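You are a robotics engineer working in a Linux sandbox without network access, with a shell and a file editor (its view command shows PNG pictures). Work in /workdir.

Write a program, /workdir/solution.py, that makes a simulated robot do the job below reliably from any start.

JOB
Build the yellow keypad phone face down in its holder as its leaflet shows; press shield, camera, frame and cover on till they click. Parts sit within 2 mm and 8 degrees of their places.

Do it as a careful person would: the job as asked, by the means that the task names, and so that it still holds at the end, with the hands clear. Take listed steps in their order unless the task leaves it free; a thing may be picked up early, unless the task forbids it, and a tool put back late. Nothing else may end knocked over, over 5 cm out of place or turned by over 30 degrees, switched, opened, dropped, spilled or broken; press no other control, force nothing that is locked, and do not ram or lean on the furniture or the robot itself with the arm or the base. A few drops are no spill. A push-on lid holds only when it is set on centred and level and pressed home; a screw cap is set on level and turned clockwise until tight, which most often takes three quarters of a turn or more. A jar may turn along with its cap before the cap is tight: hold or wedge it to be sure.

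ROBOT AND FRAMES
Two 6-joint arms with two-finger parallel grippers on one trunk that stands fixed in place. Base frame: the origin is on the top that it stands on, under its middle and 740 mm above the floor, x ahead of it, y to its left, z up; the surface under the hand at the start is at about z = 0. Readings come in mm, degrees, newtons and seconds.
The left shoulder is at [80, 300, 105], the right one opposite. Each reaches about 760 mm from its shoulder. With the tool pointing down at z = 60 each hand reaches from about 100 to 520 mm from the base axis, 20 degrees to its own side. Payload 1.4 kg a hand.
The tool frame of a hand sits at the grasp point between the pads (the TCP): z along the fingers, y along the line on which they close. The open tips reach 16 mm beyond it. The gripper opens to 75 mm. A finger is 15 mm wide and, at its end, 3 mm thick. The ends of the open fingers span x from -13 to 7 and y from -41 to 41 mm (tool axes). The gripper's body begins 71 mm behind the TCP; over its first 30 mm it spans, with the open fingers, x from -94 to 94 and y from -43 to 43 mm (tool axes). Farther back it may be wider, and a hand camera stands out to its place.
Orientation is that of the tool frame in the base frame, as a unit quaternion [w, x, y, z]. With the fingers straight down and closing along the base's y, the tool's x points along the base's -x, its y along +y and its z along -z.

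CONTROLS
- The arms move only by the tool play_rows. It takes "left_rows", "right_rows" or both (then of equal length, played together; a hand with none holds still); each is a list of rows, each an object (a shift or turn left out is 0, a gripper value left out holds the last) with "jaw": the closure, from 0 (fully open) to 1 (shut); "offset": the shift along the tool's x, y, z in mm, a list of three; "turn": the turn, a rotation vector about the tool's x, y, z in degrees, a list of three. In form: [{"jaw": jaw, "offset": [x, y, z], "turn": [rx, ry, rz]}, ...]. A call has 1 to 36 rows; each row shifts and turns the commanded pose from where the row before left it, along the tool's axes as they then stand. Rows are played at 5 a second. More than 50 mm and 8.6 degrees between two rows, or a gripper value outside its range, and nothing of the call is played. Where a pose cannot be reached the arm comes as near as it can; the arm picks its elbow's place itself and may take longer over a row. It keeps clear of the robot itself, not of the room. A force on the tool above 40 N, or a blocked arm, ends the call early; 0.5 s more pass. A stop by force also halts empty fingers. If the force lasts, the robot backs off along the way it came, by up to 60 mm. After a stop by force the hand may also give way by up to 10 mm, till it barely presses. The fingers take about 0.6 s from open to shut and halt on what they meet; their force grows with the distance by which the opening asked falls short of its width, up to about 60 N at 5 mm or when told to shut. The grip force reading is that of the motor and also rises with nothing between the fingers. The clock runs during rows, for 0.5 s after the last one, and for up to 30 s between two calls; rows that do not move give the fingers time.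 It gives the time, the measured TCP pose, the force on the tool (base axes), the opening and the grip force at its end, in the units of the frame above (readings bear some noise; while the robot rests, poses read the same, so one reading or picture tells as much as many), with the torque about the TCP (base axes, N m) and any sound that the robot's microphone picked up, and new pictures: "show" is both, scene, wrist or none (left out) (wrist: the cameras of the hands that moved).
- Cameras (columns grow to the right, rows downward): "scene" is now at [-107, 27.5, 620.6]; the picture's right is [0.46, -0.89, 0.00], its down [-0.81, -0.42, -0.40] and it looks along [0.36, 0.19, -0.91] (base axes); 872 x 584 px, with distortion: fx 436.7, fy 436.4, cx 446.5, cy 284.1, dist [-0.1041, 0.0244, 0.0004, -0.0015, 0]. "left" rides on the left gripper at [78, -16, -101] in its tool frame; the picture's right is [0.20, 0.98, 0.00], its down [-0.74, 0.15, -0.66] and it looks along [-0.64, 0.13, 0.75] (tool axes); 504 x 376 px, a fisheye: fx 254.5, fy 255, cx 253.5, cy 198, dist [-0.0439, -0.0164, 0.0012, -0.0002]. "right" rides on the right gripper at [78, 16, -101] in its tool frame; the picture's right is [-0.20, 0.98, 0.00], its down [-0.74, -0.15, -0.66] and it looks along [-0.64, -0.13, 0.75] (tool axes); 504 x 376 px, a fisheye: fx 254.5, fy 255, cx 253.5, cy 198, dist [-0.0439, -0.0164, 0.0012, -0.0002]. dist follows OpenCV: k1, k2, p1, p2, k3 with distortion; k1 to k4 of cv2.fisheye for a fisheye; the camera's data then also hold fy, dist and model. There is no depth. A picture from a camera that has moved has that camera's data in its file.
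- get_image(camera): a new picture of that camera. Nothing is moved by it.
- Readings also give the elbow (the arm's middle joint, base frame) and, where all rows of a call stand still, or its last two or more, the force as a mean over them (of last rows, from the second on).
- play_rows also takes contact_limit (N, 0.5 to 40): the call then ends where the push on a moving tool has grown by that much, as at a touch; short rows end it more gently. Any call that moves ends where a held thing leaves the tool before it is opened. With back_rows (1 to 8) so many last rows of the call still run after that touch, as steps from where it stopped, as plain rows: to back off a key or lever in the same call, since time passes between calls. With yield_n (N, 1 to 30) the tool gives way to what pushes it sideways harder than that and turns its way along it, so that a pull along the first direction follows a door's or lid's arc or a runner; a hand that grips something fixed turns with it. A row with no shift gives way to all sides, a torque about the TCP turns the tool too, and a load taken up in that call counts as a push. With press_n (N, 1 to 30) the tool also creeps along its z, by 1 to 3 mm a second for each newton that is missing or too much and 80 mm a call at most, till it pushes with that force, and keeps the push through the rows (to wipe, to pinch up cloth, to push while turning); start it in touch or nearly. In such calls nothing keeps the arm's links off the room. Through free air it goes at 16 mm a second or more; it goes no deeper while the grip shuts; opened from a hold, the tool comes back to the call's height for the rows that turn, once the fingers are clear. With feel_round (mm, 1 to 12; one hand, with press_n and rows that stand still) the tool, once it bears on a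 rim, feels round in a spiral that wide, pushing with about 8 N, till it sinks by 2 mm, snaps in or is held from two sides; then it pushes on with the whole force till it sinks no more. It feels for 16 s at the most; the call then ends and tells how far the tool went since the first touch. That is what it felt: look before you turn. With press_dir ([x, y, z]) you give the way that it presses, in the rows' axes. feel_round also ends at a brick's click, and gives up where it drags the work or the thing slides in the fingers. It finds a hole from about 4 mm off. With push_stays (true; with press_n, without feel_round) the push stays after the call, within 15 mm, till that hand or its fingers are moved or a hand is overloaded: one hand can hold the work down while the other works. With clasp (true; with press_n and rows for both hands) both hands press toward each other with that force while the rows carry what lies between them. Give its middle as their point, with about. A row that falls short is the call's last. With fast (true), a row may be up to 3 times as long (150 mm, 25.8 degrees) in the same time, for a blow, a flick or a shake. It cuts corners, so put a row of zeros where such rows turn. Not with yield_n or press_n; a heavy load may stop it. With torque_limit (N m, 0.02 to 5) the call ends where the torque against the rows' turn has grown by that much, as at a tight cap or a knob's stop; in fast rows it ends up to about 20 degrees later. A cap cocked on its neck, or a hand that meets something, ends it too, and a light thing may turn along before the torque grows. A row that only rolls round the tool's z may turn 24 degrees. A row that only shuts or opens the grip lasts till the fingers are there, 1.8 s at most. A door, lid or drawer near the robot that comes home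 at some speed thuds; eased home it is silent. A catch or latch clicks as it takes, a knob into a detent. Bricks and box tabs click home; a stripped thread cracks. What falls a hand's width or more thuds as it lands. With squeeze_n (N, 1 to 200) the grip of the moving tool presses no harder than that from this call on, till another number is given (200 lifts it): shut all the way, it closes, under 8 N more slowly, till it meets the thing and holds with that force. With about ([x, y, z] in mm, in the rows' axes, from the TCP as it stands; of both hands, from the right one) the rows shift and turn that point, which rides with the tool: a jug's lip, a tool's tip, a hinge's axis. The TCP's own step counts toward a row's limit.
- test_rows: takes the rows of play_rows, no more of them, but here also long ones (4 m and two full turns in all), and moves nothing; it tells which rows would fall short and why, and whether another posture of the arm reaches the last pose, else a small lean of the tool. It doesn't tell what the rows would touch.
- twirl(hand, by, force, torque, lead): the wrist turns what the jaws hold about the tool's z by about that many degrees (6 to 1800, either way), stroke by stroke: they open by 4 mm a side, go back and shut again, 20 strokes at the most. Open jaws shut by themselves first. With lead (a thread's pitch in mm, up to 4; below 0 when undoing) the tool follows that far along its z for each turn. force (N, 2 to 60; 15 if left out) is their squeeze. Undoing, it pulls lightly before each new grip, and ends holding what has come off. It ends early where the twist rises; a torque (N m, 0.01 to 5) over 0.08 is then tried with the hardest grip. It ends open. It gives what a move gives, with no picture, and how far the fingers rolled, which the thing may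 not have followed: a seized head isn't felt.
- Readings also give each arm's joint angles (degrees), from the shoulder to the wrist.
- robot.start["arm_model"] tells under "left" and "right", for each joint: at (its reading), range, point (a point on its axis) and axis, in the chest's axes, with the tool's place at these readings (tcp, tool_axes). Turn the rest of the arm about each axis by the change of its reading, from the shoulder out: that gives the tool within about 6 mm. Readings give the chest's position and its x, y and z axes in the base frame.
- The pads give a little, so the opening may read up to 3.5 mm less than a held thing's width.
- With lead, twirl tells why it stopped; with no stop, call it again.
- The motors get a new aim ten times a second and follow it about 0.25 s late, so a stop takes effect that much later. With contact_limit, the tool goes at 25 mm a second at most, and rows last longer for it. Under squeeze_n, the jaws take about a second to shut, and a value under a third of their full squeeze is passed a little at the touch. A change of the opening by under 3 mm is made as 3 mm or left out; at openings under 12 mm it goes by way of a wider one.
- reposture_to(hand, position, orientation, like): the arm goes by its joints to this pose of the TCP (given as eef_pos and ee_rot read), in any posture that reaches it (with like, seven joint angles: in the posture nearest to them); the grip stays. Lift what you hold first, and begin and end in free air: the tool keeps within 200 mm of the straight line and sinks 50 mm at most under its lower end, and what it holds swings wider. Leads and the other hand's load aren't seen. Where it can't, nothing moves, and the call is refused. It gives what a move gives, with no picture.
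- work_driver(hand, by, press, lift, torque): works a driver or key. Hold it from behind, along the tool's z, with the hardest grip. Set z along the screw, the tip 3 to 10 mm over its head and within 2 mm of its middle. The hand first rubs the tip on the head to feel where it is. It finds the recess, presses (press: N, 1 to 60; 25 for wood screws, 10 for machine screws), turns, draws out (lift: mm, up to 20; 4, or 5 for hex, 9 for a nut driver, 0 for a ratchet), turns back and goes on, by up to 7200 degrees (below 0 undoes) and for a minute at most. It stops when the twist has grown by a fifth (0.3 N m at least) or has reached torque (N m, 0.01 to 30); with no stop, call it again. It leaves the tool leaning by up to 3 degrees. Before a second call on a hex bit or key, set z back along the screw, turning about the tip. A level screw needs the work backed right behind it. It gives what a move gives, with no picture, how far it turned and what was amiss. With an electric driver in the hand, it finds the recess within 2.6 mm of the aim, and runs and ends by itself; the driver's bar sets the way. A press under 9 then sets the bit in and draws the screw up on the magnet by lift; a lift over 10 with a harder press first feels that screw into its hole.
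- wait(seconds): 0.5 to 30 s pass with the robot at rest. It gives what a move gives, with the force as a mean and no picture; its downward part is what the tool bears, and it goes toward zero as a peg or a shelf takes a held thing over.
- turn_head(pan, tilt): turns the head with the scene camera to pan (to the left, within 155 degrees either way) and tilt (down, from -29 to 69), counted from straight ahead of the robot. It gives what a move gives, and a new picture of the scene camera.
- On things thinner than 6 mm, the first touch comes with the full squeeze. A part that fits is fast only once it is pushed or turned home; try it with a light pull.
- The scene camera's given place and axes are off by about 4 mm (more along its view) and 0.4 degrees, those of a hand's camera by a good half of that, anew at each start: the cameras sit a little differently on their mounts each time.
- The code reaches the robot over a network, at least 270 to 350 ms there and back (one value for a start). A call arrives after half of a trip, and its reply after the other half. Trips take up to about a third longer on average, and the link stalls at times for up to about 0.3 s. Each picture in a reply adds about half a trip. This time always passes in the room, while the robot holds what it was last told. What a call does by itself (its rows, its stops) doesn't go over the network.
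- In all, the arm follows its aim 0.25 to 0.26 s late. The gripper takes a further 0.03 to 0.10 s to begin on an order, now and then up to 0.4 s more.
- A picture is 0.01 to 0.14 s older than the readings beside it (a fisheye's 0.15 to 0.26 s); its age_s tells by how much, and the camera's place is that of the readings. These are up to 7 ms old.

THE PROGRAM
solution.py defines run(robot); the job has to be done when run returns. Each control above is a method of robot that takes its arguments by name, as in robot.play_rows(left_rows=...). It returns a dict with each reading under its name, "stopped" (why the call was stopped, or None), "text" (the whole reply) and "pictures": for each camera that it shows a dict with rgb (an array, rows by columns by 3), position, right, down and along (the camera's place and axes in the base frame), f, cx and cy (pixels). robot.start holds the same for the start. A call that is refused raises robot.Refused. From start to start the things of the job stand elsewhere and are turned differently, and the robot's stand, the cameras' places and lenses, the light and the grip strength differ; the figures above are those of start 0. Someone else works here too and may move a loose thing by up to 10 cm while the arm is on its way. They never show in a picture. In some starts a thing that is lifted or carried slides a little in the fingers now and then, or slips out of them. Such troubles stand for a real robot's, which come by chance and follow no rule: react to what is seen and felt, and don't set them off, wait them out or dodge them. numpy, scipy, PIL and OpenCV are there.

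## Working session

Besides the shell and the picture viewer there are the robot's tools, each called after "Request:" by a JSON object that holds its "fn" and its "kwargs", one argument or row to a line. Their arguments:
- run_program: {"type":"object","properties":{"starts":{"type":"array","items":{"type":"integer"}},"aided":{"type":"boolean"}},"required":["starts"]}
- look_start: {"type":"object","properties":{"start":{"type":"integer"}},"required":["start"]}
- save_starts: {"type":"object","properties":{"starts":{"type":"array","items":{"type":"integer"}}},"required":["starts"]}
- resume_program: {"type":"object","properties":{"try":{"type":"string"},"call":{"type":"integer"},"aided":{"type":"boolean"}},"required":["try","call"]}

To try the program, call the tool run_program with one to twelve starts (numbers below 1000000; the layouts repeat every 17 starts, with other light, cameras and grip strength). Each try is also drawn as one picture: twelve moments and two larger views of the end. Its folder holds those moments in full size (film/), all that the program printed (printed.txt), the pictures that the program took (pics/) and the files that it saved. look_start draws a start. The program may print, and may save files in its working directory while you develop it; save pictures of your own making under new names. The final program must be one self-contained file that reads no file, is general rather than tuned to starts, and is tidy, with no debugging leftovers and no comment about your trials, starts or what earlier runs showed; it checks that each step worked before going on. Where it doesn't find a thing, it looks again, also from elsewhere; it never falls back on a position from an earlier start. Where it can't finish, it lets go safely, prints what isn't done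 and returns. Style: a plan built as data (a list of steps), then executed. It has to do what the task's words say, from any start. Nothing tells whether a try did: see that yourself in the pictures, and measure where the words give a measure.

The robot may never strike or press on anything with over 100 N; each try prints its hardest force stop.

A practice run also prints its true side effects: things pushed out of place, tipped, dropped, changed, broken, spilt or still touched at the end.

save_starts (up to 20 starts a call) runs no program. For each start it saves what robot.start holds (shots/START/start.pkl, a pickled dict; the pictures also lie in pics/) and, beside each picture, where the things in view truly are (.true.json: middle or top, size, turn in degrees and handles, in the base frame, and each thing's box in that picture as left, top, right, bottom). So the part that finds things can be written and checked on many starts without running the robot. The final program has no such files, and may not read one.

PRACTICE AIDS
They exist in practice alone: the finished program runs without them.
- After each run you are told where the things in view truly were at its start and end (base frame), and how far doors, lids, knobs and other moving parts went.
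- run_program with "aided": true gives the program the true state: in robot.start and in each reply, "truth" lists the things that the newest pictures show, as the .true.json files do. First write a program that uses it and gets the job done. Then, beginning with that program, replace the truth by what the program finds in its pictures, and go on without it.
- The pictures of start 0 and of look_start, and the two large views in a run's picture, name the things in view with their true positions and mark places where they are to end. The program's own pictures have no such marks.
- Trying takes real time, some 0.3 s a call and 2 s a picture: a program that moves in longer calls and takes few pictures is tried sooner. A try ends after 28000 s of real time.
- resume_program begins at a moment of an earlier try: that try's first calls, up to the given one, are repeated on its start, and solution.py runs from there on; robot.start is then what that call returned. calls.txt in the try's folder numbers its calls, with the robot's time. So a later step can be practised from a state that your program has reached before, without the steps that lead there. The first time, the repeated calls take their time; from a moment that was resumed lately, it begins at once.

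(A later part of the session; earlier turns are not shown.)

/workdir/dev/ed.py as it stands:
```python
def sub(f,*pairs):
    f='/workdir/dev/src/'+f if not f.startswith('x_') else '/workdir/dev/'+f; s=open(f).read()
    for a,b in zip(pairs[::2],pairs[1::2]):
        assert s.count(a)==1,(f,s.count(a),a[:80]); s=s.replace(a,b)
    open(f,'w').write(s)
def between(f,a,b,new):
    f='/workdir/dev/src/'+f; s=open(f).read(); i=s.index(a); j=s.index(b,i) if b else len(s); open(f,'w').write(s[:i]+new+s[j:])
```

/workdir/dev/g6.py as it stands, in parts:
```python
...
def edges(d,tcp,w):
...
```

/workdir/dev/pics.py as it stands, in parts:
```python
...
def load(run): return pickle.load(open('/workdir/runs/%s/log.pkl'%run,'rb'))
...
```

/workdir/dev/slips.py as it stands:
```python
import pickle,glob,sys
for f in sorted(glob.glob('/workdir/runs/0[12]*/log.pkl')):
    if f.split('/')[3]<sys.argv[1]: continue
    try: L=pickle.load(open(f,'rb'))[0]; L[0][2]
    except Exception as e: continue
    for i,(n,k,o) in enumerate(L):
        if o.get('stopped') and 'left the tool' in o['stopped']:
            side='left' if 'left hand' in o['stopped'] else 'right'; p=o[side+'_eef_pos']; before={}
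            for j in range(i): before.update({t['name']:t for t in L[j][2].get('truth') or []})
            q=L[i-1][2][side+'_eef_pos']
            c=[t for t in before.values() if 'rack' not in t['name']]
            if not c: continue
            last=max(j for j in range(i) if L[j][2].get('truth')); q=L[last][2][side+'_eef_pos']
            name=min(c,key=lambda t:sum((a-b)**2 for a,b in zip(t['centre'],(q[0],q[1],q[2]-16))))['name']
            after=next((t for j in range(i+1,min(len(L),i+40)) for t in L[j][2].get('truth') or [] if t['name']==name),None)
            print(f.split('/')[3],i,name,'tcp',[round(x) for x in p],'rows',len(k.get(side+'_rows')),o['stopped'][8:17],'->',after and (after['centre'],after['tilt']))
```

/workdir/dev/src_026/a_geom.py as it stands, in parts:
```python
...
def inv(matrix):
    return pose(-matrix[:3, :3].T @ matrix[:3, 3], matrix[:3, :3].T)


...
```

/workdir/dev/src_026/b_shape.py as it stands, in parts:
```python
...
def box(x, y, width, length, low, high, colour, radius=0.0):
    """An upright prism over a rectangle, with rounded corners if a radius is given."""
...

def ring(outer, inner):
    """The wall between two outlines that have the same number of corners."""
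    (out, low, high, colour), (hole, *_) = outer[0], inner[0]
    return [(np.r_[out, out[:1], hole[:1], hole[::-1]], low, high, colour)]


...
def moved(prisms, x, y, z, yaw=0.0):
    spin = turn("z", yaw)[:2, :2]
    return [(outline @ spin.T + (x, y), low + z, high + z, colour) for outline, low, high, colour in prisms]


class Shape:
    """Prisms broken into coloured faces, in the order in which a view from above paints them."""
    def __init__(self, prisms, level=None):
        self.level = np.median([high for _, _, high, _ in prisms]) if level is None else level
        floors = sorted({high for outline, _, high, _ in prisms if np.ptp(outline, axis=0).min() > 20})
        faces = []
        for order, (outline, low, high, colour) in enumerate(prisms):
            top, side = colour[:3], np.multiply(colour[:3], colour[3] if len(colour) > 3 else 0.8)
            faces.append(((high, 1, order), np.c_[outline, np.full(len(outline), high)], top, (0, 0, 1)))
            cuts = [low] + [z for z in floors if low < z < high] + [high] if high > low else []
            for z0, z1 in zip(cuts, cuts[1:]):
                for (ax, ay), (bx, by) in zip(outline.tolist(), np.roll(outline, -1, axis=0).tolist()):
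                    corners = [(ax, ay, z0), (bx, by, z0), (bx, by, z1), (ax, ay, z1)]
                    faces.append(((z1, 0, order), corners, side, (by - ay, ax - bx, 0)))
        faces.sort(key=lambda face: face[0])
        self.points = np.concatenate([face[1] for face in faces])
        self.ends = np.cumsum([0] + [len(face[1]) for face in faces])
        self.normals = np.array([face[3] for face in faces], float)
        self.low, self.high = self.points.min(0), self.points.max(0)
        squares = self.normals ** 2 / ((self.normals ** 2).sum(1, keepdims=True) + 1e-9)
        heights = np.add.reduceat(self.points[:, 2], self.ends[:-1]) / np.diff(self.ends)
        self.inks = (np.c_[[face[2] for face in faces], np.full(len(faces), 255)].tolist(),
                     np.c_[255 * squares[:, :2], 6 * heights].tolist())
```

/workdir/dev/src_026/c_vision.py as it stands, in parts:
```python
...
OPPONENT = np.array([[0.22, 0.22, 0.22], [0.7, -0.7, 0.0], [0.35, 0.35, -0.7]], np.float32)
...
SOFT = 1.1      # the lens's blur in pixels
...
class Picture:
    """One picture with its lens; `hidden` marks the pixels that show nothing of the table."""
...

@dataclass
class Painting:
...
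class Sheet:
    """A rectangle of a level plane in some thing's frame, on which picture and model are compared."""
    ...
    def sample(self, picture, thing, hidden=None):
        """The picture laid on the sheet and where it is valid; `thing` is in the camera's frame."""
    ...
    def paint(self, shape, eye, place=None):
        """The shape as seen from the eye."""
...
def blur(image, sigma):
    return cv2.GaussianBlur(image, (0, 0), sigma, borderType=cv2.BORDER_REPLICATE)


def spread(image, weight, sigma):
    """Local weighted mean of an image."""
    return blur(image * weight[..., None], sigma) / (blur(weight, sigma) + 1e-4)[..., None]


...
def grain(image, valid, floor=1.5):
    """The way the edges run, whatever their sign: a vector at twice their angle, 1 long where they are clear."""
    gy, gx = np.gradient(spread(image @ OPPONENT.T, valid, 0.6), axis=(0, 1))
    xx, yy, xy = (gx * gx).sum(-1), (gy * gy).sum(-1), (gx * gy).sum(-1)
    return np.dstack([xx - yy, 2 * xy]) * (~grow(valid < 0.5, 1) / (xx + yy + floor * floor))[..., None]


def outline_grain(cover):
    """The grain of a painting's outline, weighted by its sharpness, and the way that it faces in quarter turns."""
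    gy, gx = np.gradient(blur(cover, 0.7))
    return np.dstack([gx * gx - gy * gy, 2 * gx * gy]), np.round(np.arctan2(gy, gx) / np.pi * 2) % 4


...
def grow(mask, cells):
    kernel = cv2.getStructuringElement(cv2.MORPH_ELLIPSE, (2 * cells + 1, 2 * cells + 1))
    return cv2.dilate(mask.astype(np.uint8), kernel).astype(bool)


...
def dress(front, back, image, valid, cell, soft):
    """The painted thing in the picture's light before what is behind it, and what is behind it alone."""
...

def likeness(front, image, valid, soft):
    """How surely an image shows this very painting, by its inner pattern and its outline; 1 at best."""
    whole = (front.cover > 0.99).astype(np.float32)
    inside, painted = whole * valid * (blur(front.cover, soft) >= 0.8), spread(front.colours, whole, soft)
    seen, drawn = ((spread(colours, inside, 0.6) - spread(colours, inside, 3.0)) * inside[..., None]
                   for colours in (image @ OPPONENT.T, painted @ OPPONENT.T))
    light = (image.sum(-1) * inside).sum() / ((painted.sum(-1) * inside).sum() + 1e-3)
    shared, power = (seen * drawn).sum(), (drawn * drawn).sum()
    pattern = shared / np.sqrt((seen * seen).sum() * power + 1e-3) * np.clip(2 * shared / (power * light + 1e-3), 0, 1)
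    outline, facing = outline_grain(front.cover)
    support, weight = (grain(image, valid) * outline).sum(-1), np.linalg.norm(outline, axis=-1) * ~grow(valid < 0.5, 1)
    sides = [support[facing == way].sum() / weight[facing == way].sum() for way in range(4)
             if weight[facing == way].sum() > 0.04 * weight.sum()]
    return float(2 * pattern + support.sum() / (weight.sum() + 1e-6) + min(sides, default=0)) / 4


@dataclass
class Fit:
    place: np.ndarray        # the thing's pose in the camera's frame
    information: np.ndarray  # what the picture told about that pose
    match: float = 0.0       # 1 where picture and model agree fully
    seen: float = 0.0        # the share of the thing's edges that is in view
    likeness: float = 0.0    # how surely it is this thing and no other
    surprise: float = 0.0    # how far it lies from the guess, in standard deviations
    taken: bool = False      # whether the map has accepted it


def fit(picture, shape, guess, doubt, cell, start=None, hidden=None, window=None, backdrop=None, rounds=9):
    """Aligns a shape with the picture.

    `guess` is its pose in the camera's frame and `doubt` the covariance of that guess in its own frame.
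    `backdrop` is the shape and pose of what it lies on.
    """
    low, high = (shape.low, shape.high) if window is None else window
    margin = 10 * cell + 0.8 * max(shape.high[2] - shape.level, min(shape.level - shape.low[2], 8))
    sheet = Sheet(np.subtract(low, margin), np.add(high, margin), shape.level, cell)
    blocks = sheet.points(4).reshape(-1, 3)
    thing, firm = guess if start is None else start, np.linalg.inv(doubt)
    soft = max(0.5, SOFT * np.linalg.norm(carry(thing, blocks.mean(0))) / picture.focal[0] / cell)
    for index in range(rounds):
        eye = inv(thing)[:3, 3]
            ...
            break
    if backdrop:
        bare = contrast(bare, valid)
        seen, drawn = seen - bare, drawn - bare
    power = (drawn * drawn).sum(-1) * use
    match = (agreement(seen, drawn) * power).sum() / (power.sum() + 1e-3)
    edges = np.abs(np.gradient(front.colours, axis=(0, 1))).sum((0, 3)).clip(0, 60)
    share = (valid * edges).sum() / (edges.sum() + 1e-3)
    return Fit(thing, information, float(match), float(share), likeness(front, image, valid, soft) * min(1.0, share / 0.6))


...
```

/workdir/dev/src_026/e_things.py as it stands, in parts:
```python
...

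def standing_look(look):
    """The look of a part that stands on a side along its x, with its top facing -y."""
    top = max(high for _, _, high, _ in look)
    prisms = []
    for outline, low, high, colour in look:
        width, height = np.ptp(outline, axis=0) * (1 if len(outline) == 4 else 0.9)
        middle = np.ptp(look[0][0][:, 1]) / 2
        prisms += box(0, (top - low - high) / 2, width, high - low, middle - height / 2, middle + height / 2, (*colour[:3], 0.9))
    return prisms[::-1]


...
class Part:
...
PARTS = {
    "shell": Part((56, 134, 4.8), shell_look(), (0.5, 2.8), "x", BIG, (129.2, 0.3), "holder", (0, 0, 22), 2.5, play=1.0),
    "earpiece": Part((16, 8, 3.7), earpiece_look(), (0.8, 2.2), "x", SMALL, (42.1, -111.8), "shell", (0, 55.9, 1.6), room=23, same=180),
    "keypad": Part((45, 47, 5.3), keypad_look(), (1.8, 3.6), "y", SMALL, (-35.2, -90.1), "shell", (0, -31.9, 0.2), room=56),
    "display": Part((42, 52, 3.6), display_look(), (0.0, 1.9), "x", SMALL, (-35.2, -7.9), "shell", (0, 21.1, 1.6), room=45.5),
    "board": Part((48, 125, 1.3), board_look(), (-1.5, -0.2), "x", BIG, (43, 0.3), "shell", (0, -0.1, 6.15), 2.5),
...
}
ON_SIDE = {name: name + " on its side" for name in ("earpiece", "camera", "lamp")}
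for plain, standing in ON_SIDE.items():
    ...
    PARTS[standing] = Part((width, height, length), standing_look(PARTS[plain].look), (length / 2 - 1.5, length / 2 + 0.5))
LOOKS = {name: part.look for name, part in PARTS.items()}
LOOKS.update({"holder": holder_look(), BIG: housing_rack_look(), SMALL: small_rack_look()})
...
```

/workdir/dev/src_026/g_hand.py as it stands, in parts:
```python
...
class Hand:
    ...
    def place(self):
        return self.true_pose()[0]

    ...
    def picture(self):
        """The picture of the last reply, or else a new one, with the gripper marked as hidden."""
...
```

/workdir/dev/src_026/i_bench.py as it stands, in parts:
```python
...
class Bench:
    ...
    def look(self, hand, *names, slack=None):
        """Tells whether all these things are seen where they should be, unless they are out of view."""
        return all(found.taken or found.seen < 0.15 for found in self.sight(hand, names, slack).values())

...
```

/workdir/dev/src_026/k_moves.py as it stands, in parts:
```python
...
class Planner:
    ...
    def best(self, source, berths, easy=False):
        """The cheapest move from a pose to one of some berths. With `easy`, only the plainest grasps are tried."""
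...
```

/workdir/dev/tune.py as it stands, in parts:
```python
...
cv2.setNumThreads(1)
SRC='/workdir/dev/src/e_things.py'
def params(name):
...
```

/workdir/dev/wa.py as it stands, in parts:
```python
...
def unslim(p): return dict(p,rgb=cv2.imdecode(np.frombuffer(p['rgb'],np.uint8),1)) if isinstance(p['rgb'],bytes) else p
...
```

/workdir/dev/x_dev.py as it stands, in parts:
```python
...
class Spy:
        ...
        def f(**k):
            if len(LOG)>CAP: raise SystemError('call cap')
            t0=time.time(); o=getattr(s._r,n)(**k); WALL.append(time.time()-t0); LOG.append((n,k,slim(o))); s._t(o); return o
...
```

```bash
cd /workdir/dev; cat pics.py look.py d2.py crops.py pl.py ed.py
```

```text
import sys
from w import *
def load(run): return pickle.load(open('/workdir/runs/%s/log.pkl'%run,'rb'))
def sheet(run,calls,cols=3,crop=(110,60,400,330),scale=1.5):
    LOG,_=load(run); ims=[]
    for i in calls:
        for c,p in LOG[i][2]['pictures'].items():
            im=unslim(p)['rgb']
            if c!='scene' and crop: im=im[crop[1]:crop[3],crop[0]:crop[2]]
            im=cv2.resize(im,None,fx=scale,fy=scale,interpolation=cv2.INTER_CUBIC); cv2.putText(im,'%d %s'%(i,c),(5,18),0,0.6,(255,0,0),2); ims.append(im)
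    save(tile(ims,cols))
def obs(run,name):
    LOG,OBS=load(run); out=[]
    for o in OBS:
        if o['name']==name and o['camera']!='scene' and o['camera'].split()[0] in LOG[o['i']][2]['pictures']:
            p=Picture(unslim(LOG[o['i']][2]['pictures'][o['camera'].split()[0]]),o['camera'])
            o['p']=p; o['hid']=np.unpackbits(o['hidden'])[:p.hidden.size].reshape(p.hidden.shape); o['run']=run; out.append(o)
    return out
from pics import *
def around(run,calls,point,size=110,scale=2.8,cols=5):
    LOG,OBS=load(run); ims=[]
    for i in calls:
        for cam,p in LOG[i][2]['pictures'].items():
            P=Picture(unslim(p),cam); u=P.project(carry(inv(P.read),point)); im=unslim(p)['rgb']
            if 20<u[0]<im.shape[1]-20 and 20<u[1]<im.shape[0]-20:
                im=cv2.resize(cv2.getRectSubPix(im,(size,size),tuple(map(float,u))),None,fx=scale,fy=scale,interpolation=cv2.INTER_CUBIC); cv2.putText(im,'%d %s'%(i,cam),(5,18),0,0.6,(255,0,0),2); ims.append(im)
    save(tile(ims[:15],cols))
if __name__=='__main__': around(sys.argv[1],eval(sys.argv[2]),eval(sys.argv[3]),*map(eval,sys.argv[4:]))
from pics import *
run,a,b=sys.argv[1],int(sys.argv[2]),int(sys.argv[3])
LOG,OBS=load(run); st=LOG[0][2]
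for side in('left','right'):
    ch=Chain(st,side); cmd=ch.hand(ch.rest-SAG)@inv(HAND); ang=ch.rest; aim=ang-SAG
    for i,(n,k,o) in enumerate(LOG[:b+1]):
        rows=k.get(side+'_rows')
        if n!='play_rows' or not rows: continue
        aims=[]
        for r in rows:
            cmd=cmd@nudge(np.r_[r.get('offset',[0,0,0]),r.get('turn',[0,0,0])]); 
            if i>=a-1: 
                aim=ch.solve(cmd@HAND,aim if i>=a else np.array(o[side+'_joint angles'])[ch.joints]); aims.append(aim)
        new=np.array(o[side+'_joint angles'])[ch.joints]
        if i>=a: print(i,side[0],len(rows),'moved',new-ang,'edge-was',aims[max(-2,-len(aims))]-ang,'end-new',aims[-1]-new,np.array(o[side+'_eef_pos']),o[side+'_contact_force'],o[side+'_width'])
        ang=new
        if o['stopped'] or 'out of reach' in o['text']: cmd=ch.hand(new-SAG)@inv(HAND)
from pics import *
def crops(run,calls,point,size=56,scale=5):
    LOG,OBS=load(run); ims=[]
    for i in calls:
        for cam,p in LOG[i][2]['pictures'].items():
            P=Picture(unslim(p),cam); im=unslim(p)['rgb']
            O=[o for o in OBS if o['i']==i and o['name'] in('small rack','holder')]
            if O:
                o=O[-1]; cam_pose=o['snap'][1][o['name']]@inv(o['fit'][0])
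            else: cam_pose=P.read
            u=P.project(carry(inv(cam_pose),point))
            if 20<u[0]<im.shape[1]-20 and 20<u[1]<im.shape[0]-20:
                im=cv2.resize(cv2.getRectSubPix(im,(size,size),tuple(map(float,u))),None,fx=scale,fy=scale,interpolation=cv2.INTER_CUBIC); cv2.putText(im,'%d'%i,(5,18),0,0.6,(255,0,0),2); ims.append(im)
    return ims[:5]
if __name__=='__main__':
  save(tile(crops('026_start14',[185,186,187,188,189],(351,-281,8))+crops('026_start14',[173,174,175,176,172],(323,-303,15))+crops('026_start14',[393,396,397,398,448],(289,-300,15))+crops('020_start8',range(408,440),(266,-308,12)),5))
# planner on all layouts, with the true places
from rp import *
import sys, multiprocessing as mp
T=pickle.load(open('db/truth.pkl','rb'))
HY={**{s:170 for s in(0,2,10,13)},**{s:-30 for s in(1,4,7,9,11,16)},**{s:-130 for s in(3,6,8,12,14,15)},5:-80}
def rigid(a,b):
    a,b=np.array(a,float),np.array(b,float); ma,mb=a.mean(0),b.mean(0); H=(b-mb).T@(a-ma); y=np.degrees(np.arctan2(H[1,0]-H[0,1],H[0,0]+H[1,1])); return flat(*(mb-turn('z',y)[:2,:2]@ma),0,y)
def bench_for(s):
    B=Bench(Fake(pickle.load(open(f'/workdir/shots/{s}/start.pkl','rb')))); W=B.world; W.put('holder',None,flat(345,HY[s],0,-90),np.eye(6))
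    for h in B.hands: h.permits=lambda g:min(x.distance(carry(g,(0,0,100))) for x in B.hands)>150
    for r in(BIG,SMALL):
        ns=[n for n,p in PARTS.items() if p.rack==r and n not in('display','shield','lamp')]; k=[n for n in ns if NAMES[n] in T[s]]
        W.put(r,None,rigid([PARTS[n].slot for n in k],[T[s][NAMES[n]]['centre'][:2] for n in k]),np.eye(6))
        for n in ns: W.put(n,r,flat(*PARTS[n].slot,13),np.eye(6))
    return B,W
def job(s):
    B,W=bench_for(s); out=[]
    for n,p in PARTS.items():
        if not p.host: continue
        po=n
        if n not in W.places:
            t=T[s].get(NAMES[n])
            if not t: continue
            P=tpose(t)
            if t['tilt']>60: po=ON_SIDE[n]
            elif t['tilt']:
                best=None; R=Relief(W); u=underside(n,1.5)
                for a in range(0,360,5):
                    Q=pose((*t['centre'][:2],t['centre'][2]-p.size[2]/2),turn((np.cos(np.radians(a)),np.sin(np.radians(a)),0),t['tilt'])@turn('z',t['yaw'])); z=carry(Q,underside(n))[:,2]; g=R.gaps(Q,u)
                    e=abs(z.min()-t['foot_top_z'][0])+2*max(0,-g.min())
                    if best is None or e<best[0]: best=e,Q
                P=best[1]
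            W.put(po,None,P,np.eye(6))
        for hop in range(3):
            t0=time.time(); pl=Planner(B,po,Counter()); m=pl.plan()
            if m is None or m.cost>60:
                c=pl.clearing(m)
                if c:
                    out.append(f'{po}: {m and round(m.cost)} CLEAR {c.name} c{c.cost:.0f} ->{c.berth.host[0]}{c.berth.place[:2,3].round()}'); W.put(c.name,c.berth.host,c.berth.place,np.eye(6)); m=Planner(B,po).plan()
            dt=time.time()-t0
            if m is None: out.append(f'{po}: NONE {dt:.0f}s'); break
            g=m.grasp; pit=np.degrees(np.arcsin(g.hold[2,0]))
            if m.cost>30 or not m.berth.seat or hop or dt>3: out.append(f'{po}:{m.hand.side[0]}{"xy"[g.kind[0]]} p{pit:.0f} o{g.opening-PARTS[po].size[g.kind[0]]:.0f} z{g.hold[2,3]:.1f} c{m.cost:.0f}'+('' if m.berth.seat else f' ->{m.berth.host[0]}{m.berth.place[:2,3].round()}')+(f' {dt:.0f}s' if dt>2 else ''))
            if m.berth.seat: break
            W.forget(po); po=n; W.put(n,m.berth.host,flat(*m.berth.place[:2,3],6 if m.berth.place[2,3]<12 else 13,yaw_of(m.berth.place)),np.eye(6))
        W.put(n,p.host,flat(*p.seat),np.eye(6))
    return f'{s}: '+' | '.join(out)
if __name__=='__main__':
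    with mp.Pool(2) as P: print('\n'.join(P.map(job,[int(a) for a in sys.argv[1:]] or range(17),1)))
def sub(f,*pairs):
    f='/workdir/dev/src/'+f if not f.startswith('x_') else '/workdir/dev/'+f; s=open(f).read()
    for a,b in zip(pairs[::2],pairs[1::2]):
        assert s.count(a)==1,(f,s.count(a),a[:80]); s=s.replace(a,b)
    open(f,'w').write(s)
def between(f,a,b,new):
    f='/workdir/dev/src/'+f; s=open(f).read(); i=s.index(a); j=s.index(b,i) if b else len(s); open(f,'w').write(s[:i]+new+s[j:])
```

```bash
cd /workdir/dev; python slips.py 010 2>&1 | tail -40; cat w.py rp.py; ls db; ls /workdir/runs | tail -42 | tr '\n' ' '
```

```text
015_start9 52 blue earpiece tcp [360, -36, 77] rows 16 in row 10 -> None
017_start0 298 sim card tcp [484, -36, 40] rows 2 in row 2  -> ([483.0, -25.0, 13.0], 0)
017_start12 36 front shell tcp [340, -122, 70] rows 10 in row 6  -> ([318.0, -77.0, 18.0], 31)
017_start9 116 circuit board tcp [342, -46, 53] rows 5 in row 5  -> ([345.0, -30.0, 29.0], 0)
020_start0 553 sim card tcp [484, -37, 52] rows 5 in row 3  -> ([483.0, -25.0, 13.0], 0)
020_start14 152 circuit board tcp [320, -39, 69] rows 13 in row 7  -> ([289.0, 22.0, 11.0], 9)
020_start14 288 vibration motor tcp [382, -114, 51] rows 9 in row 5  -> ([379.0, -114.0, 32.0], 7)
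020_start2 52 blue earpiece tcp [312, 37, 72] rows 12 in row 4  -> ([254.0, -4.0, 15.0], 0)
020_start8 404 shield can tcp [278, -308, 51] rows 6 in row 4  -> ([266.0, -308.0, 12.0], 152)
026_start14 109 display module tcp [256, 35, 71] rows 36 in row 21 -> ([261.0, 32.0, 15.0], 6)
026_start14 179 square camera tcp [348, -271, 73] rows 19 in row 5  -> ([351.0, -281.0, 8.0], 180)
026_start14 270 square camera tcp [395, -130, 69] rows 6 in row 6  -> ([391.0, -117.0, 33.0], 23)
# loads the final-style sources for offline work
import glob, pickle, time, json, os
for f in sorted(glob.glob('/workdir/dev/src/*.py')): exec(compile(open(f).read(),f,'exec'))
from cam import tile, save
np.set_printoptions(linewidth=200,suppress=True,precision=2)
def unslim(p): return dict(p,rgb=cv2.imdecode(np.frombuffer(p['rgb'],np.uint8),1)) if isinstance(p['rgb'],bytes) else p
def unslim_reply(o): return dict(o,pictures={c:unslim(p) for c,p in (o.get('pictures') or {}).items()})
def tpose(t): return flat(*t['centre'][:2],t['foot_top_z'][0],t['yaw'])
S8=[0,1,2,3,4,5,6,8,10,12,13,14]
NAMES={'shell':'front shell','keypad':'rubber keypad','display':'display module','earpiece':'blue earpiece','board':'circuit board','lamp':'torch lamp','motor':'vibration motor','speaker':'ringer speaker','sim':'sim card','battery':'green battery','shield':'shield can','camera':'square camera','frame':'inner frame','cover':'battery cover'}
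def show(p,shape,T,cell=0.5,window=None,hidden=None):
    lo,hi=window or (shape.low-8,shape.high+8)
    sh=Sheet(np.array(lo),np.array(hi),shape.level,cell); im,val=sh.sample(p,T,hidden); c,cv=sh.paint(shape,inv(T)[:3,3])
    return np.hstack([(im*(0.4+0.8*val[...,None]))[::-1],dress(c,cv,im,val,0.45/cell)[::-1]*1.2])
class Fake:
    def __init__(s,start): s.start=start
# replay of the run-008 survey pictures into a map
import os; os.environ['OMP_NUM_THREADS']=os.environ['OPENBLAS_NUM_THREADS']='1'
from w import *
cv2.setNumThreads(1)
def say(*a): pass
import w; w.say=say
def build(s):
    L,st,T=pickle.load(open(f'/workdir/runs/008_start{s}/log.pkl','rb')); B=Bench(Fake(unslim_reply(st))); W=B.world
    for h in B.hands: observe_fingers(W,h)
    sc=[Picture(unslim(l['o']['pictures']['scene']),'scene') for l in L if l['tag']=='scene']; p=sc[0]
    W.put('scene',None,p.read,doubt_of(4,4,5,.4,.4,.4))
    for name in('holder','housing rack','small rack'): W.put(name,None,flat(340,0,0,-90),doubt_of(10,10,.2,.05,.05,4))
    for n,part in PARTS.items():
        if n not in('display','shield','lamp'): W.put(n,part.rack,flat(*part.slot,RACK_TOP),doubt_of(.4,.4,.1,.2,.2,.7))
    for name in('holder','housing rack','small rack'):
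        r=search(p,Shape(assemble(W,name)),W.pose(name,'scene'),420,np.arange(-24,25,4) if name!='holder' else [-4,0,4],3.0,count=2)
        t=W.pose('scene')@r[0][1]; W.put(name,None,flat(*t[:2,3],0,yaw_of(t)),doubt_of(10,10,.2,.05,.05,3)); observe(W,p,name,p.hidden,least=0.35)
    out=[]
    for l in L:
        if 'pictures' not in l['o'] or not l['o']['pictures']: continue
        if l['tag']=='scene':
            p=Picture(unslim(l['o']['pictures']['scene']),'scene'); W.put('scene',None,p.read,doubt_of(4,4,5,.4,.4,.4)); hid=p.hidden; p.fingers=0*hid
        else:
            h=B.hands[l['side']=='right']; h.note(unslim_reply(l['o'])); p=h.picture(); hid=grow(p.fingers,2).astype(np.uint8)
        if l['tag'] not in('scene','survey','display module','shield can','torch lamp'): continue
        for r in('holder','housing rack','small rack'): observe(W,p,r,hid)
        tr={t['name']:t for t in l['o'].get('truth') or []}
        import copy
        out.append(dict(tag=l['tag'],pic=l['o']['pictures'][l['side']],camera=p.camera,fingers=np.packbits(p.fingers),hidden=np.packbits(p.hidden),cam=W.pose(p.camera),snap=(dict(W.parents),dict(W.places)),truth=tr,hand=None if l['tag']=='scene' else h.place))
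    pickle.dump(out,open(f'db/survey{s}.pkl','wb'))
if __name__=='__main__':
    for s in S8: t=time.time(); build(s); print(s,time.time()-t,flush=True)
battery.pkl
board.pkl
camera.pkl
cover.pkl
display.pkl
drives.pkl
earpiece.pkl
frame.pkl
holder.pkl
housing rack.pkl
ins_017_start0.pkl
ins_017_start11.pkl
ins_017_start12.pkl
ins_017_start3.pkl
ins_017_start7.pkl
ins_017_start9.pkl
ins_020_start0.pkl
ins_020_start1.pkl
ins_020_start14.pkl
ins_020_start2.pkl
ins_020_start8.pkl
insres.pkl
keypad.pkl
lamp.pkl
leads.pkl
motor.pkl
shell.pkl
shield.pkl
sim.pkl
small rack.pkl
speaker.pkl
survey0.pkl
survey1.pkl
survey10.pkl
survey12.pkl
survey13.pkl
survey14.pkl
survey2.pkl
survey3.pkl
survey4.pkl
survey5.pkl
survey6.pkl
survey8.pkl
truth.pkl
016_start0 016_start13 016_start3 016_start7 016_start9 017_start0 017_start11 017_start12 017_start3 017_start7 017_start9 018_start0 018_start1 018_start3 019_start0 019_start1 019_start10 019_start14 019_start2 019_start3 019_start4 019_start5 019_start6 019_start7 019_start8 019_start9 020_start0 020_start1 020_start14 020_start2 020_start8 021_start1 022_start1 023_start1 024_start1 024_start3 025_start1 025_start3 026_start0 026_start1 026_start14 026_start8 
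```

```bash
cd /workdir/dev; cat > tone.py <<'E'
from rp import *
from pics import load
import multiprocessing as mp
def job(run):
    LOG,OBS=load(run); out=[]; last=None
    for o in OBS:
        n=o['name']; side=o['camera'].split()[0]
        if n in('camera','lamp','motor','earpiece','shield','speaker','sim','display','keypad','battery') and o['fit'][2]>0.55 and o['fit'][3]>0.6 and side in LOG[o['i']][2]['pictures']:
            p=Picture(unslim(LOG[o['i']][2]['pictures'][side]),o['camera']); sh=Shape(LOOKS[n]); T=o['fit'][0]
            cell=0.7*np.linalg.norm(T[:3,3])/p.focal[0]; s=Sheet(sh.low-6,sh.high+6,sh.level,cell)
            hid=None if o['hidden'] is None else np.unpackbits(o['hidden'])[:p.hidden.size].reshape(p.hidden.shape)
            im,val=s.sample(p,T,hid); f=s.paint(sh,inv(T)[:3,3]); ins=(blur(f.cover,1.57)>0.9)*val
            if ins.sum()<20: continue
            a=(im*ins[...,None]).sum((0,1))/ins.sum(); b=(blur(f.colours,1.57)*ins[...,None]).sum((0,1))/ins.sum()
            out.append((run,n,np.log((a+10)/(b+10))))
    return out
if __name__=='__main__':
    runs=['026_start0','026_start1','026_start8','026_start14','020_start0','020_start1','020_start2','020_start8','020_start14']
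    with mp.Pool(2) as P: R=sum(P.map(job,runs,1),[])
    for n in sorted({r[1] for r in R}):
        g=np.array([r[2] for r in R if r[1]==n]); m=g.mean(1); c=np.linalg.norm(g-m[:,None],axis=1)
        print(n,len(g),'gain',np.percentile(m,[0,2,50,98,100]),'chroma',np.percentile(c,[50,90,98,100]))
    for run in runs:
        g=np.array([r[2] for r in R if r[0]==run]); print(run,np.median(g,0))
E
time python tone.py; grep -v "   see" ../runs/026_start14/lines.txt | awk -F'[][]' '($2>=179 && $2<=192) || ($2>=370 && $2<=400)' | cut -c1-230
```

```text
battery 71 gain [-0.62 -0.59 -0.3   0.19  0.25] chroma [0.07 0.09 0.11 0.11]
camera 122 gain [-1.02 -0.94 -0.25  0.8   0.92] chroma [0.07 0.1  0.13 0.13]
display 134 gain [-0.62 -0.61 -0.34 -0.02  0.07] chroma [0.07 0.11 0.14 0.14]
earpiece 181 gain [-1.22 -1.09 -0.71  0.26  0.31] chroma [0.07 0.11 0.14 0.17]
keypad 148 gain [-0.56 -0.52 -0.3   0.06  0.12] chroma [0.03 0.07 0.08 0.08]
lamp 241 gain [-1.45 -1.14 -0.51  0.05  0.18] chroma [0.06 0.09 0.12 0.13]
motor 403 gain [-1.26 -1.13 -0.46  0.09  0.35] chroma [0.06 0.11 0.13 0.29]
shield 190 gain [-0.95 -0.9  -0.51  0.18  0.44] chroma [0.08 0.23 0.24 0.24]
sim 93 gain [-1.15 -1.1  -0.71  0.14  0.17] chroma [0.05 0.14 0.15 0.15]
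speaker 52 gain [-0.77 -0.72 -0.29  0.44  0.46] chroma [0.05 0.12 0.22 0.22]
026_start0 [-0.36 -0.33 -0.31]
026_start1 [-0.37 -0.38 -0.38]
026_start8 [-0.36 -0.39 -0.41]
026_start14 [-0.37 -0.42 -0.44]
020_start0 [-0.46 -0.43 -0.39]
020_start1 [-0.51 -0.54 -0.54]
020_start2 [-0.43 -0.39 -0.33]
020_start8 [-0.38 -0.45 -0.52]
020_start14 [-0.4  -0.47 -0.46]
[179] TROUBLE the right arm stopped short: stopped in row 5 (right hand): the held thing left the tool; the commanded pose is now the measured one
[181]  scout [ 348.94 -270.6     0.  ] camera [('mera', 0.66, [353.0, -280.0, 5.0]), ('mera', 0.65, [353.0, -281.0, 1.0])]
[181]  scout [ 348.94 -270.6     0.  ] shield [('ield', 0.5, [417.0, -376.0, -1.0]), ('ield', np.float32(0.18), [283.0, -161.0, 4.0])]
[181]  scout [ 348.94 -270.6     0.  ] lamp [('lamp', 0.47, [352.0, -280.0, 5.0]), ('lamp', np.float32(0.09), [398.0, -309.0, 3.0])]
[184]  confirm camera 0.60 [ 352.63 -279.89    5.93   -4.91  -29.56   31.18] 29.58 3 [[351.0, -281.0, 8.0], [6.0, 10.0], -150.0, 180]
[187]  confirm camera 0.52 [ 351.6  -280.82    6.    -19.29    0.21   27.29] 19.11 3 [[351.0, -281.0, 8.0], [6.0, 10.0], -150.0, 180]
[187]  FOUND camera small rack [ 351.48 -280.43    6.76  -19.29    0.21   27.28] [[351.0, -281.0, 8.0], [6.0, 10.0], -150.0, 180]
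[187] right camera kind (0, 90) hold [ 0.    0.9   2.18  3.93 -3.93 89.94] open 21 clear 0.30 to board [ 0.  53.2  1.1  0.   0.   0. ] cost 16.28
[190]   feel camera 0.52
[190]   pick err [-0.69 -0.72 -0.29 -1.37  0.26 -1.16]
[192]   in hand [-0.4  -0.03 -0.84  0.    1.35 -0.02] 7.80
[371] RESULT motor [ 0.29 -0.42  0.4  -0.39  1.32  0.68] misfit 0.73 3 [[378.0, -115.0, 31.0], [29.0, 34.0], -90.0, 0]
[371] ===== fit lamp
[374]  confirm lamp on its side 0.68 [ 439.45 -346.29   -0.28    1.74   -1.4   151.51] 1.64 3 [[439.0, -347.0, 4.0], [0.0, 8.0], 151.0, 90]
[377]  confirm lamp on its side 0.67 [ 439.46 -346.21    0.46    1.66   -0.86  150.26] 1.38 3 [[439.0, -347.0, 4.0], [0.0, 8.0], 151.0, 90]
[377]  FOUND lamp on its side small rack [ 439.44 -346.19    0.02    0.04   -0.02  150.27] [[439.0, -347.0, 4.0], [0.0, 8.0], 151.0, 90]
[377] right lamp on its side kind (0, 90) hold [ 0.    4.89  4.61  7.85 -7.85 89.75] open 14 clear 3.51 to small rack [ 42.1 -76.   13.    0.    0.    0. ] cost 36.47
[380]   pick err [-0.08 -0.12  0.87 -0.2   0.02  0.  ]
[382]   in hand [-0.09  0.01  0.48 -0.01 -0.34  0.  ] 6.90
[392]  scout [ 284.31 -298.41    0.  ] lamp [('lamp', np.float32(0.26), [294.0, -300.0, 4.0]), ('lamp', 0.24, [291.0, -299.0, 4.0])]
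[395]  confirm lamp 0.33 [ 290.28 -299.04   12.74  -24.78  -17.07   80.  ] 27.65 3 [[289.0, -300.0, 15.0], [13.0, 17.0], -95.0, 180]
[398]  confirm lamp 0.34 [ 288.7  -298.55   13.14    6.96    4.38   83.9 ] 7.50 3 [[289.0, -300.0, 15.0], [13.0, 17.0], -95.0, 180]
[399]  scout [ 224.31 -358.41    0.  ] lamp [('lamp', np.float32(0.56), [325.0, -302.0, 5.0]), ('lamp', 0.27, [295.0, -299.0, 4.0])]
real	0m10.384s
user	0m15.368s
sys	0m2.188s
```

```bash
cd /workdir/dev; python - <<'E'
from ed import *
sub('b_shape.py',
'''def ring(outer, inner):''',
'''def panel(x, y, width, low, high, colour):
    """An upright patch of colour that faces -y."""
    return [(np.array([(x - width / 2, y), (x + width / 2, y)]), low, high, colour)]


def ring(outer, inner):''',
'''            faces.append(((high, 1, order), np.c_[outline, np.full(len(outline), high)], top, (0, 0, 1)))
            cuts = [low] + [z for z in floors if low < z < high] + [high] if high > low else []
            for z0, z1 in zip(cuts, cuts[1:]):
                for (ax, ay), (bx, by) in zip(outline.tolist(), np.roll(outline, -1, axis=0).tolist()):
                    corners = [(ax, ay, z0), (bx, by, z0), (bx, by, z1), (ax, ay, z1)]
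                    faces.append(((z1, 0, order), corners, side, (by - ay, ax - bx, 0)))
''',
'''            solid, edges = len(outline) > 2, list(zip(outline.tolist(), np.roll(outline, -1, axis=0).tolist()))
            if solid:
                faces.append(((high, 1, order), np.c_[outline, np.full(len(outline), high)], top, (0, 0, 1)))
            cuts = [low] + [z for z in floors if low < z < high] + [high] if high > low else []
            for z0, z1 in zip(cuts, cuts[1:]):
                for (ax, ay), (bx, by) in edges if solid else edges[:1]:
                    corners = [(ax, ay, z0), (bx, by, z0), (bx, by, z1), (ax, ay, z1)]
                    faces.append(((z1 if solid else np.inf, 0, order), corners, side, (by - ay, ax - bx, 0)))
''')
between('e_things.py','def standing_look','@dataclass','''def standing_look(look, length, thickness, height):
    """The look of a part that stands on a long side, with its top facing -y."""
    (body, _, _, colour), *marks = moved(look, 0, 0, 0, 90 * (np.ptp(look[0][0][:, 0]) < length - 2))
    prisms = box(0, 0, np.ptp(body[:, 0]), thickness + 0.4, 0, np.ptp(body[:, 1]), (*colour[:3], 0.9))
    for outline, _, _, colour in marks:
        (x, z), (width, span) = outline.mean(0) + (0, height / 2), np.ptp(outline, axis=0) * (1 if len(outline) == 4 else 0.9)
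        prisms += panel(x, -thickness / 2 - 0.2, width, z - span / 2, z + span / 2, (*colour[:3], 0.9))
    return prisms


def overturned_look(look):
    """The look of a part that lies upside down."""
    outline, low, high, colour = look[0]
    return [(outline, min(low, 0.8), high, colour)]


''')
between('e_things.py','ON_SIDE = {','LOOKS = {','''SIDE, OVER = " on its side", " upside down"
for small in ("earpiece", "camera", "shield", "motor", "lamp", "speaker"):
    level = PARTS[small]
    standing = max(level.size[:2]), level.size[2], min(level.size[:2])
    long_axes = "".join(axis for axis, size in zip("xy", level.size) if size == standing[0])
    PARTS[small + SIDE] = Part(standing, standing_look(level.look, *standing), standing[2] / 2 + np.array([-1.5, 0.5]))
    PARTS[small + OVER] = Part(level.size, overturned_look(level.look), level.tips, long_axes, same=level.same)
''')
between('c_vision.py','def likeness(','def fit(','''def likeness(front, image, valid, soft):
    """How well an image shows a painting's inner pattern, its outline and its colour; each 1 at best."""
    whole = (front.cover > 0.99).astype(np.float32)
    inside, painted = whole * valid * (blur(front.cover, soft) >= 0.8), spread(front.colours, whole, soft)
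    seen, drawn = ((spread(colours, inside, 0.6) - spread(colours, inside, 3.0)) * inside[..., None]
                   for colours in (image @ OPPONENT.T, painted @ OPPONENT.T))
    shown, meant = ((colours * inside[..., None]).sum((0, 1)) / (inside.sum() + 1e-3) for colours in (image, painted))
    light, tint = shown.sum() / (meant.sum() + 1e-3), np.log((shown + 10) / (meant + 10))
    shared, power = (seen * drawn).sum(), (drawn * drawn).sum()
    pattern = shared / np.sqrt((seen * seen).sum() * power + 1e-3) * np.clip(2 * shared / (power * light + 1e-3), 0, 1)
    outline, facing = outline_grain(front.cover)
    support, weight = (grain(image, valid) * outline).sum(-1), np.linalg.norm(outline, axis=-1) * ~grow(valid < 0.5, 1)
    sides = [support[facing == way].sum() / weight[facing == way].sum() for way in range(4)
             if weight[facing == way].sum() > 0.04 * weight.sum()]
    tone = np.exp(-(tint.std() / 0.22) ** 4 - ((tint.mean() + 0.35) / 1.3) ** 4)
    return float(pattern), float(support.sum() / (weight.sum() + 1e-6) + min(sides, default=0)) / 2, float(tone)


def preference(picture, shapes, place):
    """By how much the first of two shapes with the same outline explains a picture better than the second."""
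    cell = 0.7 * np.linalg.norm(place[:3, 3]) / picture.focal[0]
    sheet, soft = Sheet(shapes[0].low - 12, shapes[0].high + 12, shapes[0].level, cell), SOFT / 0.7
    image, valid = sheet.sample(picture, place)
    fronts = [sheet.paint(shape, inv(place)[:3, 3]) for shape in shapes]
    inside = valid * (blur(np.minimum(fronts[0].cover, fronts[1].cover), soft) > 0.9)
    one, other, seen = ((colours - spread(colours, inside, 3.5)) @ OPPONENT.T * inside[..., None]
                        for colours in [dress(front, None, image, valid, cell, soft)[0] for front in fronts] + [image])
    return float(((other - seen) ** 2).sum() - ((one - seen) ** 2).sum()), float(((one - other) ** 2).sum())


@dataclass
class Fit:
    place: np.ndarray        # the thing's pose in the camera's frame
    information: np.ndarray  # what the picture told about that pose
    match: float = 0.0       # 1 where picture and model agree fully
    seen: float = 0.0        # the share of the thing's edges that is in view
    pattern: float = 0.0
    outline: float = 0.0
    tone: float = 0.0
    surprise: float = 0.0    # how far it lies from the guess, in standard deviations
    taken: bool = False      # whether the map has accepted it

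    @property
    def likeness(self):
        """How surely it is this thing and no other."""
        return (self.pattern + self.outline) / 2 * min(1.0, self.seen / 0.6)


''')
sub('c_vision.py',"likeness(front, image, valid, soft) * min(1.0, share / 0.6))","*likeness(front, image, valid, soft))")
E
grep -h "confirm" ../runs/0{19,20,24,25,26}*/lines.txt | wc -l; grep "confirm" ../runs/0{19,20,24,25,26}*/lines.txt | cut -c9-200 | awk 'NR%6==0' | head -50
```

```text
178
020_start0/lines.txt:[126]  confirm display 0.19 [375.2  171.4    2.39 -29.93  59.56 157.61] 45.71 3 [[83.0, 126.0, 2.0], [0.0, 4.0], -85.0, 0]
020_start0/lines.txt:[284]  confirm lamp 0.53 [458.08 -28.62   7.65   0.33  13.77  -7.43] 13.76 3 [[457.0, -27.0, 8.0], [6.0, 10.0], 88.0, 0]
020_start0/lines.txt:[559]  confirm sim 0.85 [485.06 -26.49  12.76  -0.43   1.83 -85.34] 1.71 3 [[483.0, -25.0, 13.0], [13.0, 14.0], -86.0, 0]
020_start0/lines.txt:[690]  confirm sim 0.45 [444.86 -17.33  15.     5.79 -19.39 -84.89] 18.42 3 [[431.0, -33.0, -735.0], [-735.0, -734.0], 85.0, 180]
020_start0/lines.txt:[724]  confirm sim 0.36 [257.7  -38.42  13.69  15.62 -21.     7.59] 26.15 3 [[431.0, -33.0, -735.0], [-735.0, -734.0], 85.0, 180]
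020_start0/lines.txt:[748]  confirm sim 0.41 [445.77 -17.6   14.02  14.47  12.03 -71.9 ] 17.59 3 [[431.0, -33.0, -735.0], [-735.0, -734.0], 85.0, 180]
020_start0/lines.txt:[778]  confirm sim 0.36 [242.69 -99.49  21.61 -17.79  19.01  56.11] 24.99 3 [[431.0, -33.0, -735.0], [-735.0, -734.0], 85.0, 180]
020_start0/lines.txt:[802]  confirm sim 0.41 [446.37 -17.41  12.71  23.94   8.35 -70.34] 23.76 3 [[431.0, -33.0, -735.0], [-735.0, -734.0], 85.0, 180]
020_start0/lines.txt:[831]  confirm sim 0.09521697 [252.42 -60.11   0.84   1.28   3.62  -2.77] 3.84 3 [[431.0, -33.0, -735.0], [-735.0, -734.0], 85.0, 180]
020_start0/lines.txt:[858]  confirm sim 0.34 [ 238.65 -103.45   27.99  -22.02   18.42   66.92] 27.07 3 [[431.0, -33.0, -735.0], [-735.0, -734.0], 85.0, 180]
020_start1/lines.txt:[105]  confirm display 0.70 [ 454.24  -31.39    4.36  -13.35   -5.01 -139.73] 10.96 3 [[455.0, -30.0, 6.0], [0.0, 12.0], -140.0, 12]
020_start14/lines.txt:[106]  confirm display 0.86 [408.31  34.29  -0.89   0.4    0.06 -97.81] 0.36 3 [[407.0, 33.0, 2.0], [0.0, 4.0], -98.0, 0]
020_start14/lines.txt:[215]  confirm shield 0.89 [ 417.74 -376.62   -0.28    0.99   -0.1   151.12] 0.73 3 [[416.0, -377.0, 2.0], [0.0, 4.0], -29.0, 0]
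020_start2/lines.txt:[138]  confirm display 0.61 [498.96 -19.73   8.95  32.29  -2.04 169.75] 21.54 3 [[500.0, -19.0, 10.0], [0.0, 20.0], 174.0, 23]
020_start2/lines.txt:[184]  confirm display 0.31 [499.74 -21.32   7.55  33.66  -0.1  169.15] 22.46 3 [[500.0, -19.0, 10.0], [0.0, 20.0], 174.0, 23]
020_start8/lines.txt:[311]  confirm shield 0.90 [ 290.55 -310.67   12.61  -10.8   -22.37   79.84] 22.85 3 [[290.0, -309.0, 15.0], [9.0, 21.0], 83.0, 16]
020_start8/lines.txt:[426]  confirm shield 0.24 [ 236.8  -399.36   21.37  -12.31   27.53   -1.03] 30.16 3 [[266.0, -308.0, 12.0], [6.0, 18.0], 82.0, 152]
020_start8/lines.txt:[458]  confirm shield 0.24 [ 240.38 -398.67   17.25    4.19   24.2    -4.52] 24.55 3 [[266.0, -308.0, 12.0], [6.0, 18.0], 82.0, 152]
020_start8/lines.txt:[505]  confirm shield 0.21 [ 240.45 -541.29   14.8   -11.72   -3.88   13.5 ] 12.31 3 [[266.0, -308.0, 12.0], [6.0, 18.0], 82.0, 152]
026_start0/lines.txt:[236]  confirm motor 0.84 [406.78 -28.87  12.94   2.96  -6.68  99.4 ] 6.42 3 [[404.0, -28.0, 16.0], [13.0, 18.0], -82.0, 0]
026_start0/lines.txt:[340]  confirm lamp 0.14 [396.4  179.61  33.41   1.24   4.74  87.66] 4.44 3 [[457.0, -27.0, 8.0], [6.0, 10.0], 88.0, 0]
026_start1/lines.txt:[214]  confirm shield 0.86 [229.46  26.07   0.44  -0.68   0.31 140.98] 0.57 3 [[230.0, 27.0, 2.0], [0.0, 4.0], 141.0, 0]
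026_start14/lines.txt:[117]  confirm display 0.74 [262.13  33.92  13.43   8.04  -0.11 141.82] 6.14 3 [[261.0, 32.0, 15.0], [10.0, 21.0], 142.0, 6]
026_start14/lines.txt:[320]  confirm shield 0.89 [ 416.48 -376.29   -0.09   -0.15    0.07  151.13] 0.12 3 [[416.0, -377.0, 2.0], [0.0, 4.0], -29.0, 0]
026_start14/lines.txt:[407]  confirm lamp 0.24 [ 398.37 -116.06   26.76  -27.42    1.9     3.94] 27.48 3 [[289.0, -300.0, 15.0], [13.0, 17.0], -95.0, 180]
026_start14/lines.txt:[442]  confirm lamp 0.32 [ 304.17 -141.8    26.23   27.67   18.45   63.22] 31.54 3 [[289.0, -300.0, 15.0], [13.0, 17.0], -95.0, 180]
026_start14/lines.txt:[473]  confirm lamp 0.20 [ 395.68 -117.61   30.65  -17.37   25.02   -3.89] 30.45 3 [[289.0, -300.0, 15.0], [13.0, 17.0], -95.0, 180]
026_start8/lines.txt:[115]  confirm display 0.72 [ 374.08 -262.95   11.72    5.26  -12.8   116.03] 11.58 3 [[374.0, -263.0, 14.0], [6.0, 23.0], 117.0, 11]
026_start8/lines.txt:[259]  confirm shield 0.69 [ 470.77 -355.42   10.01   29.92   -4.99    1.89] 30.33 3 [[471.0, -355.0, 11.0], [4.0, 18.0], 1.0, 30]
```

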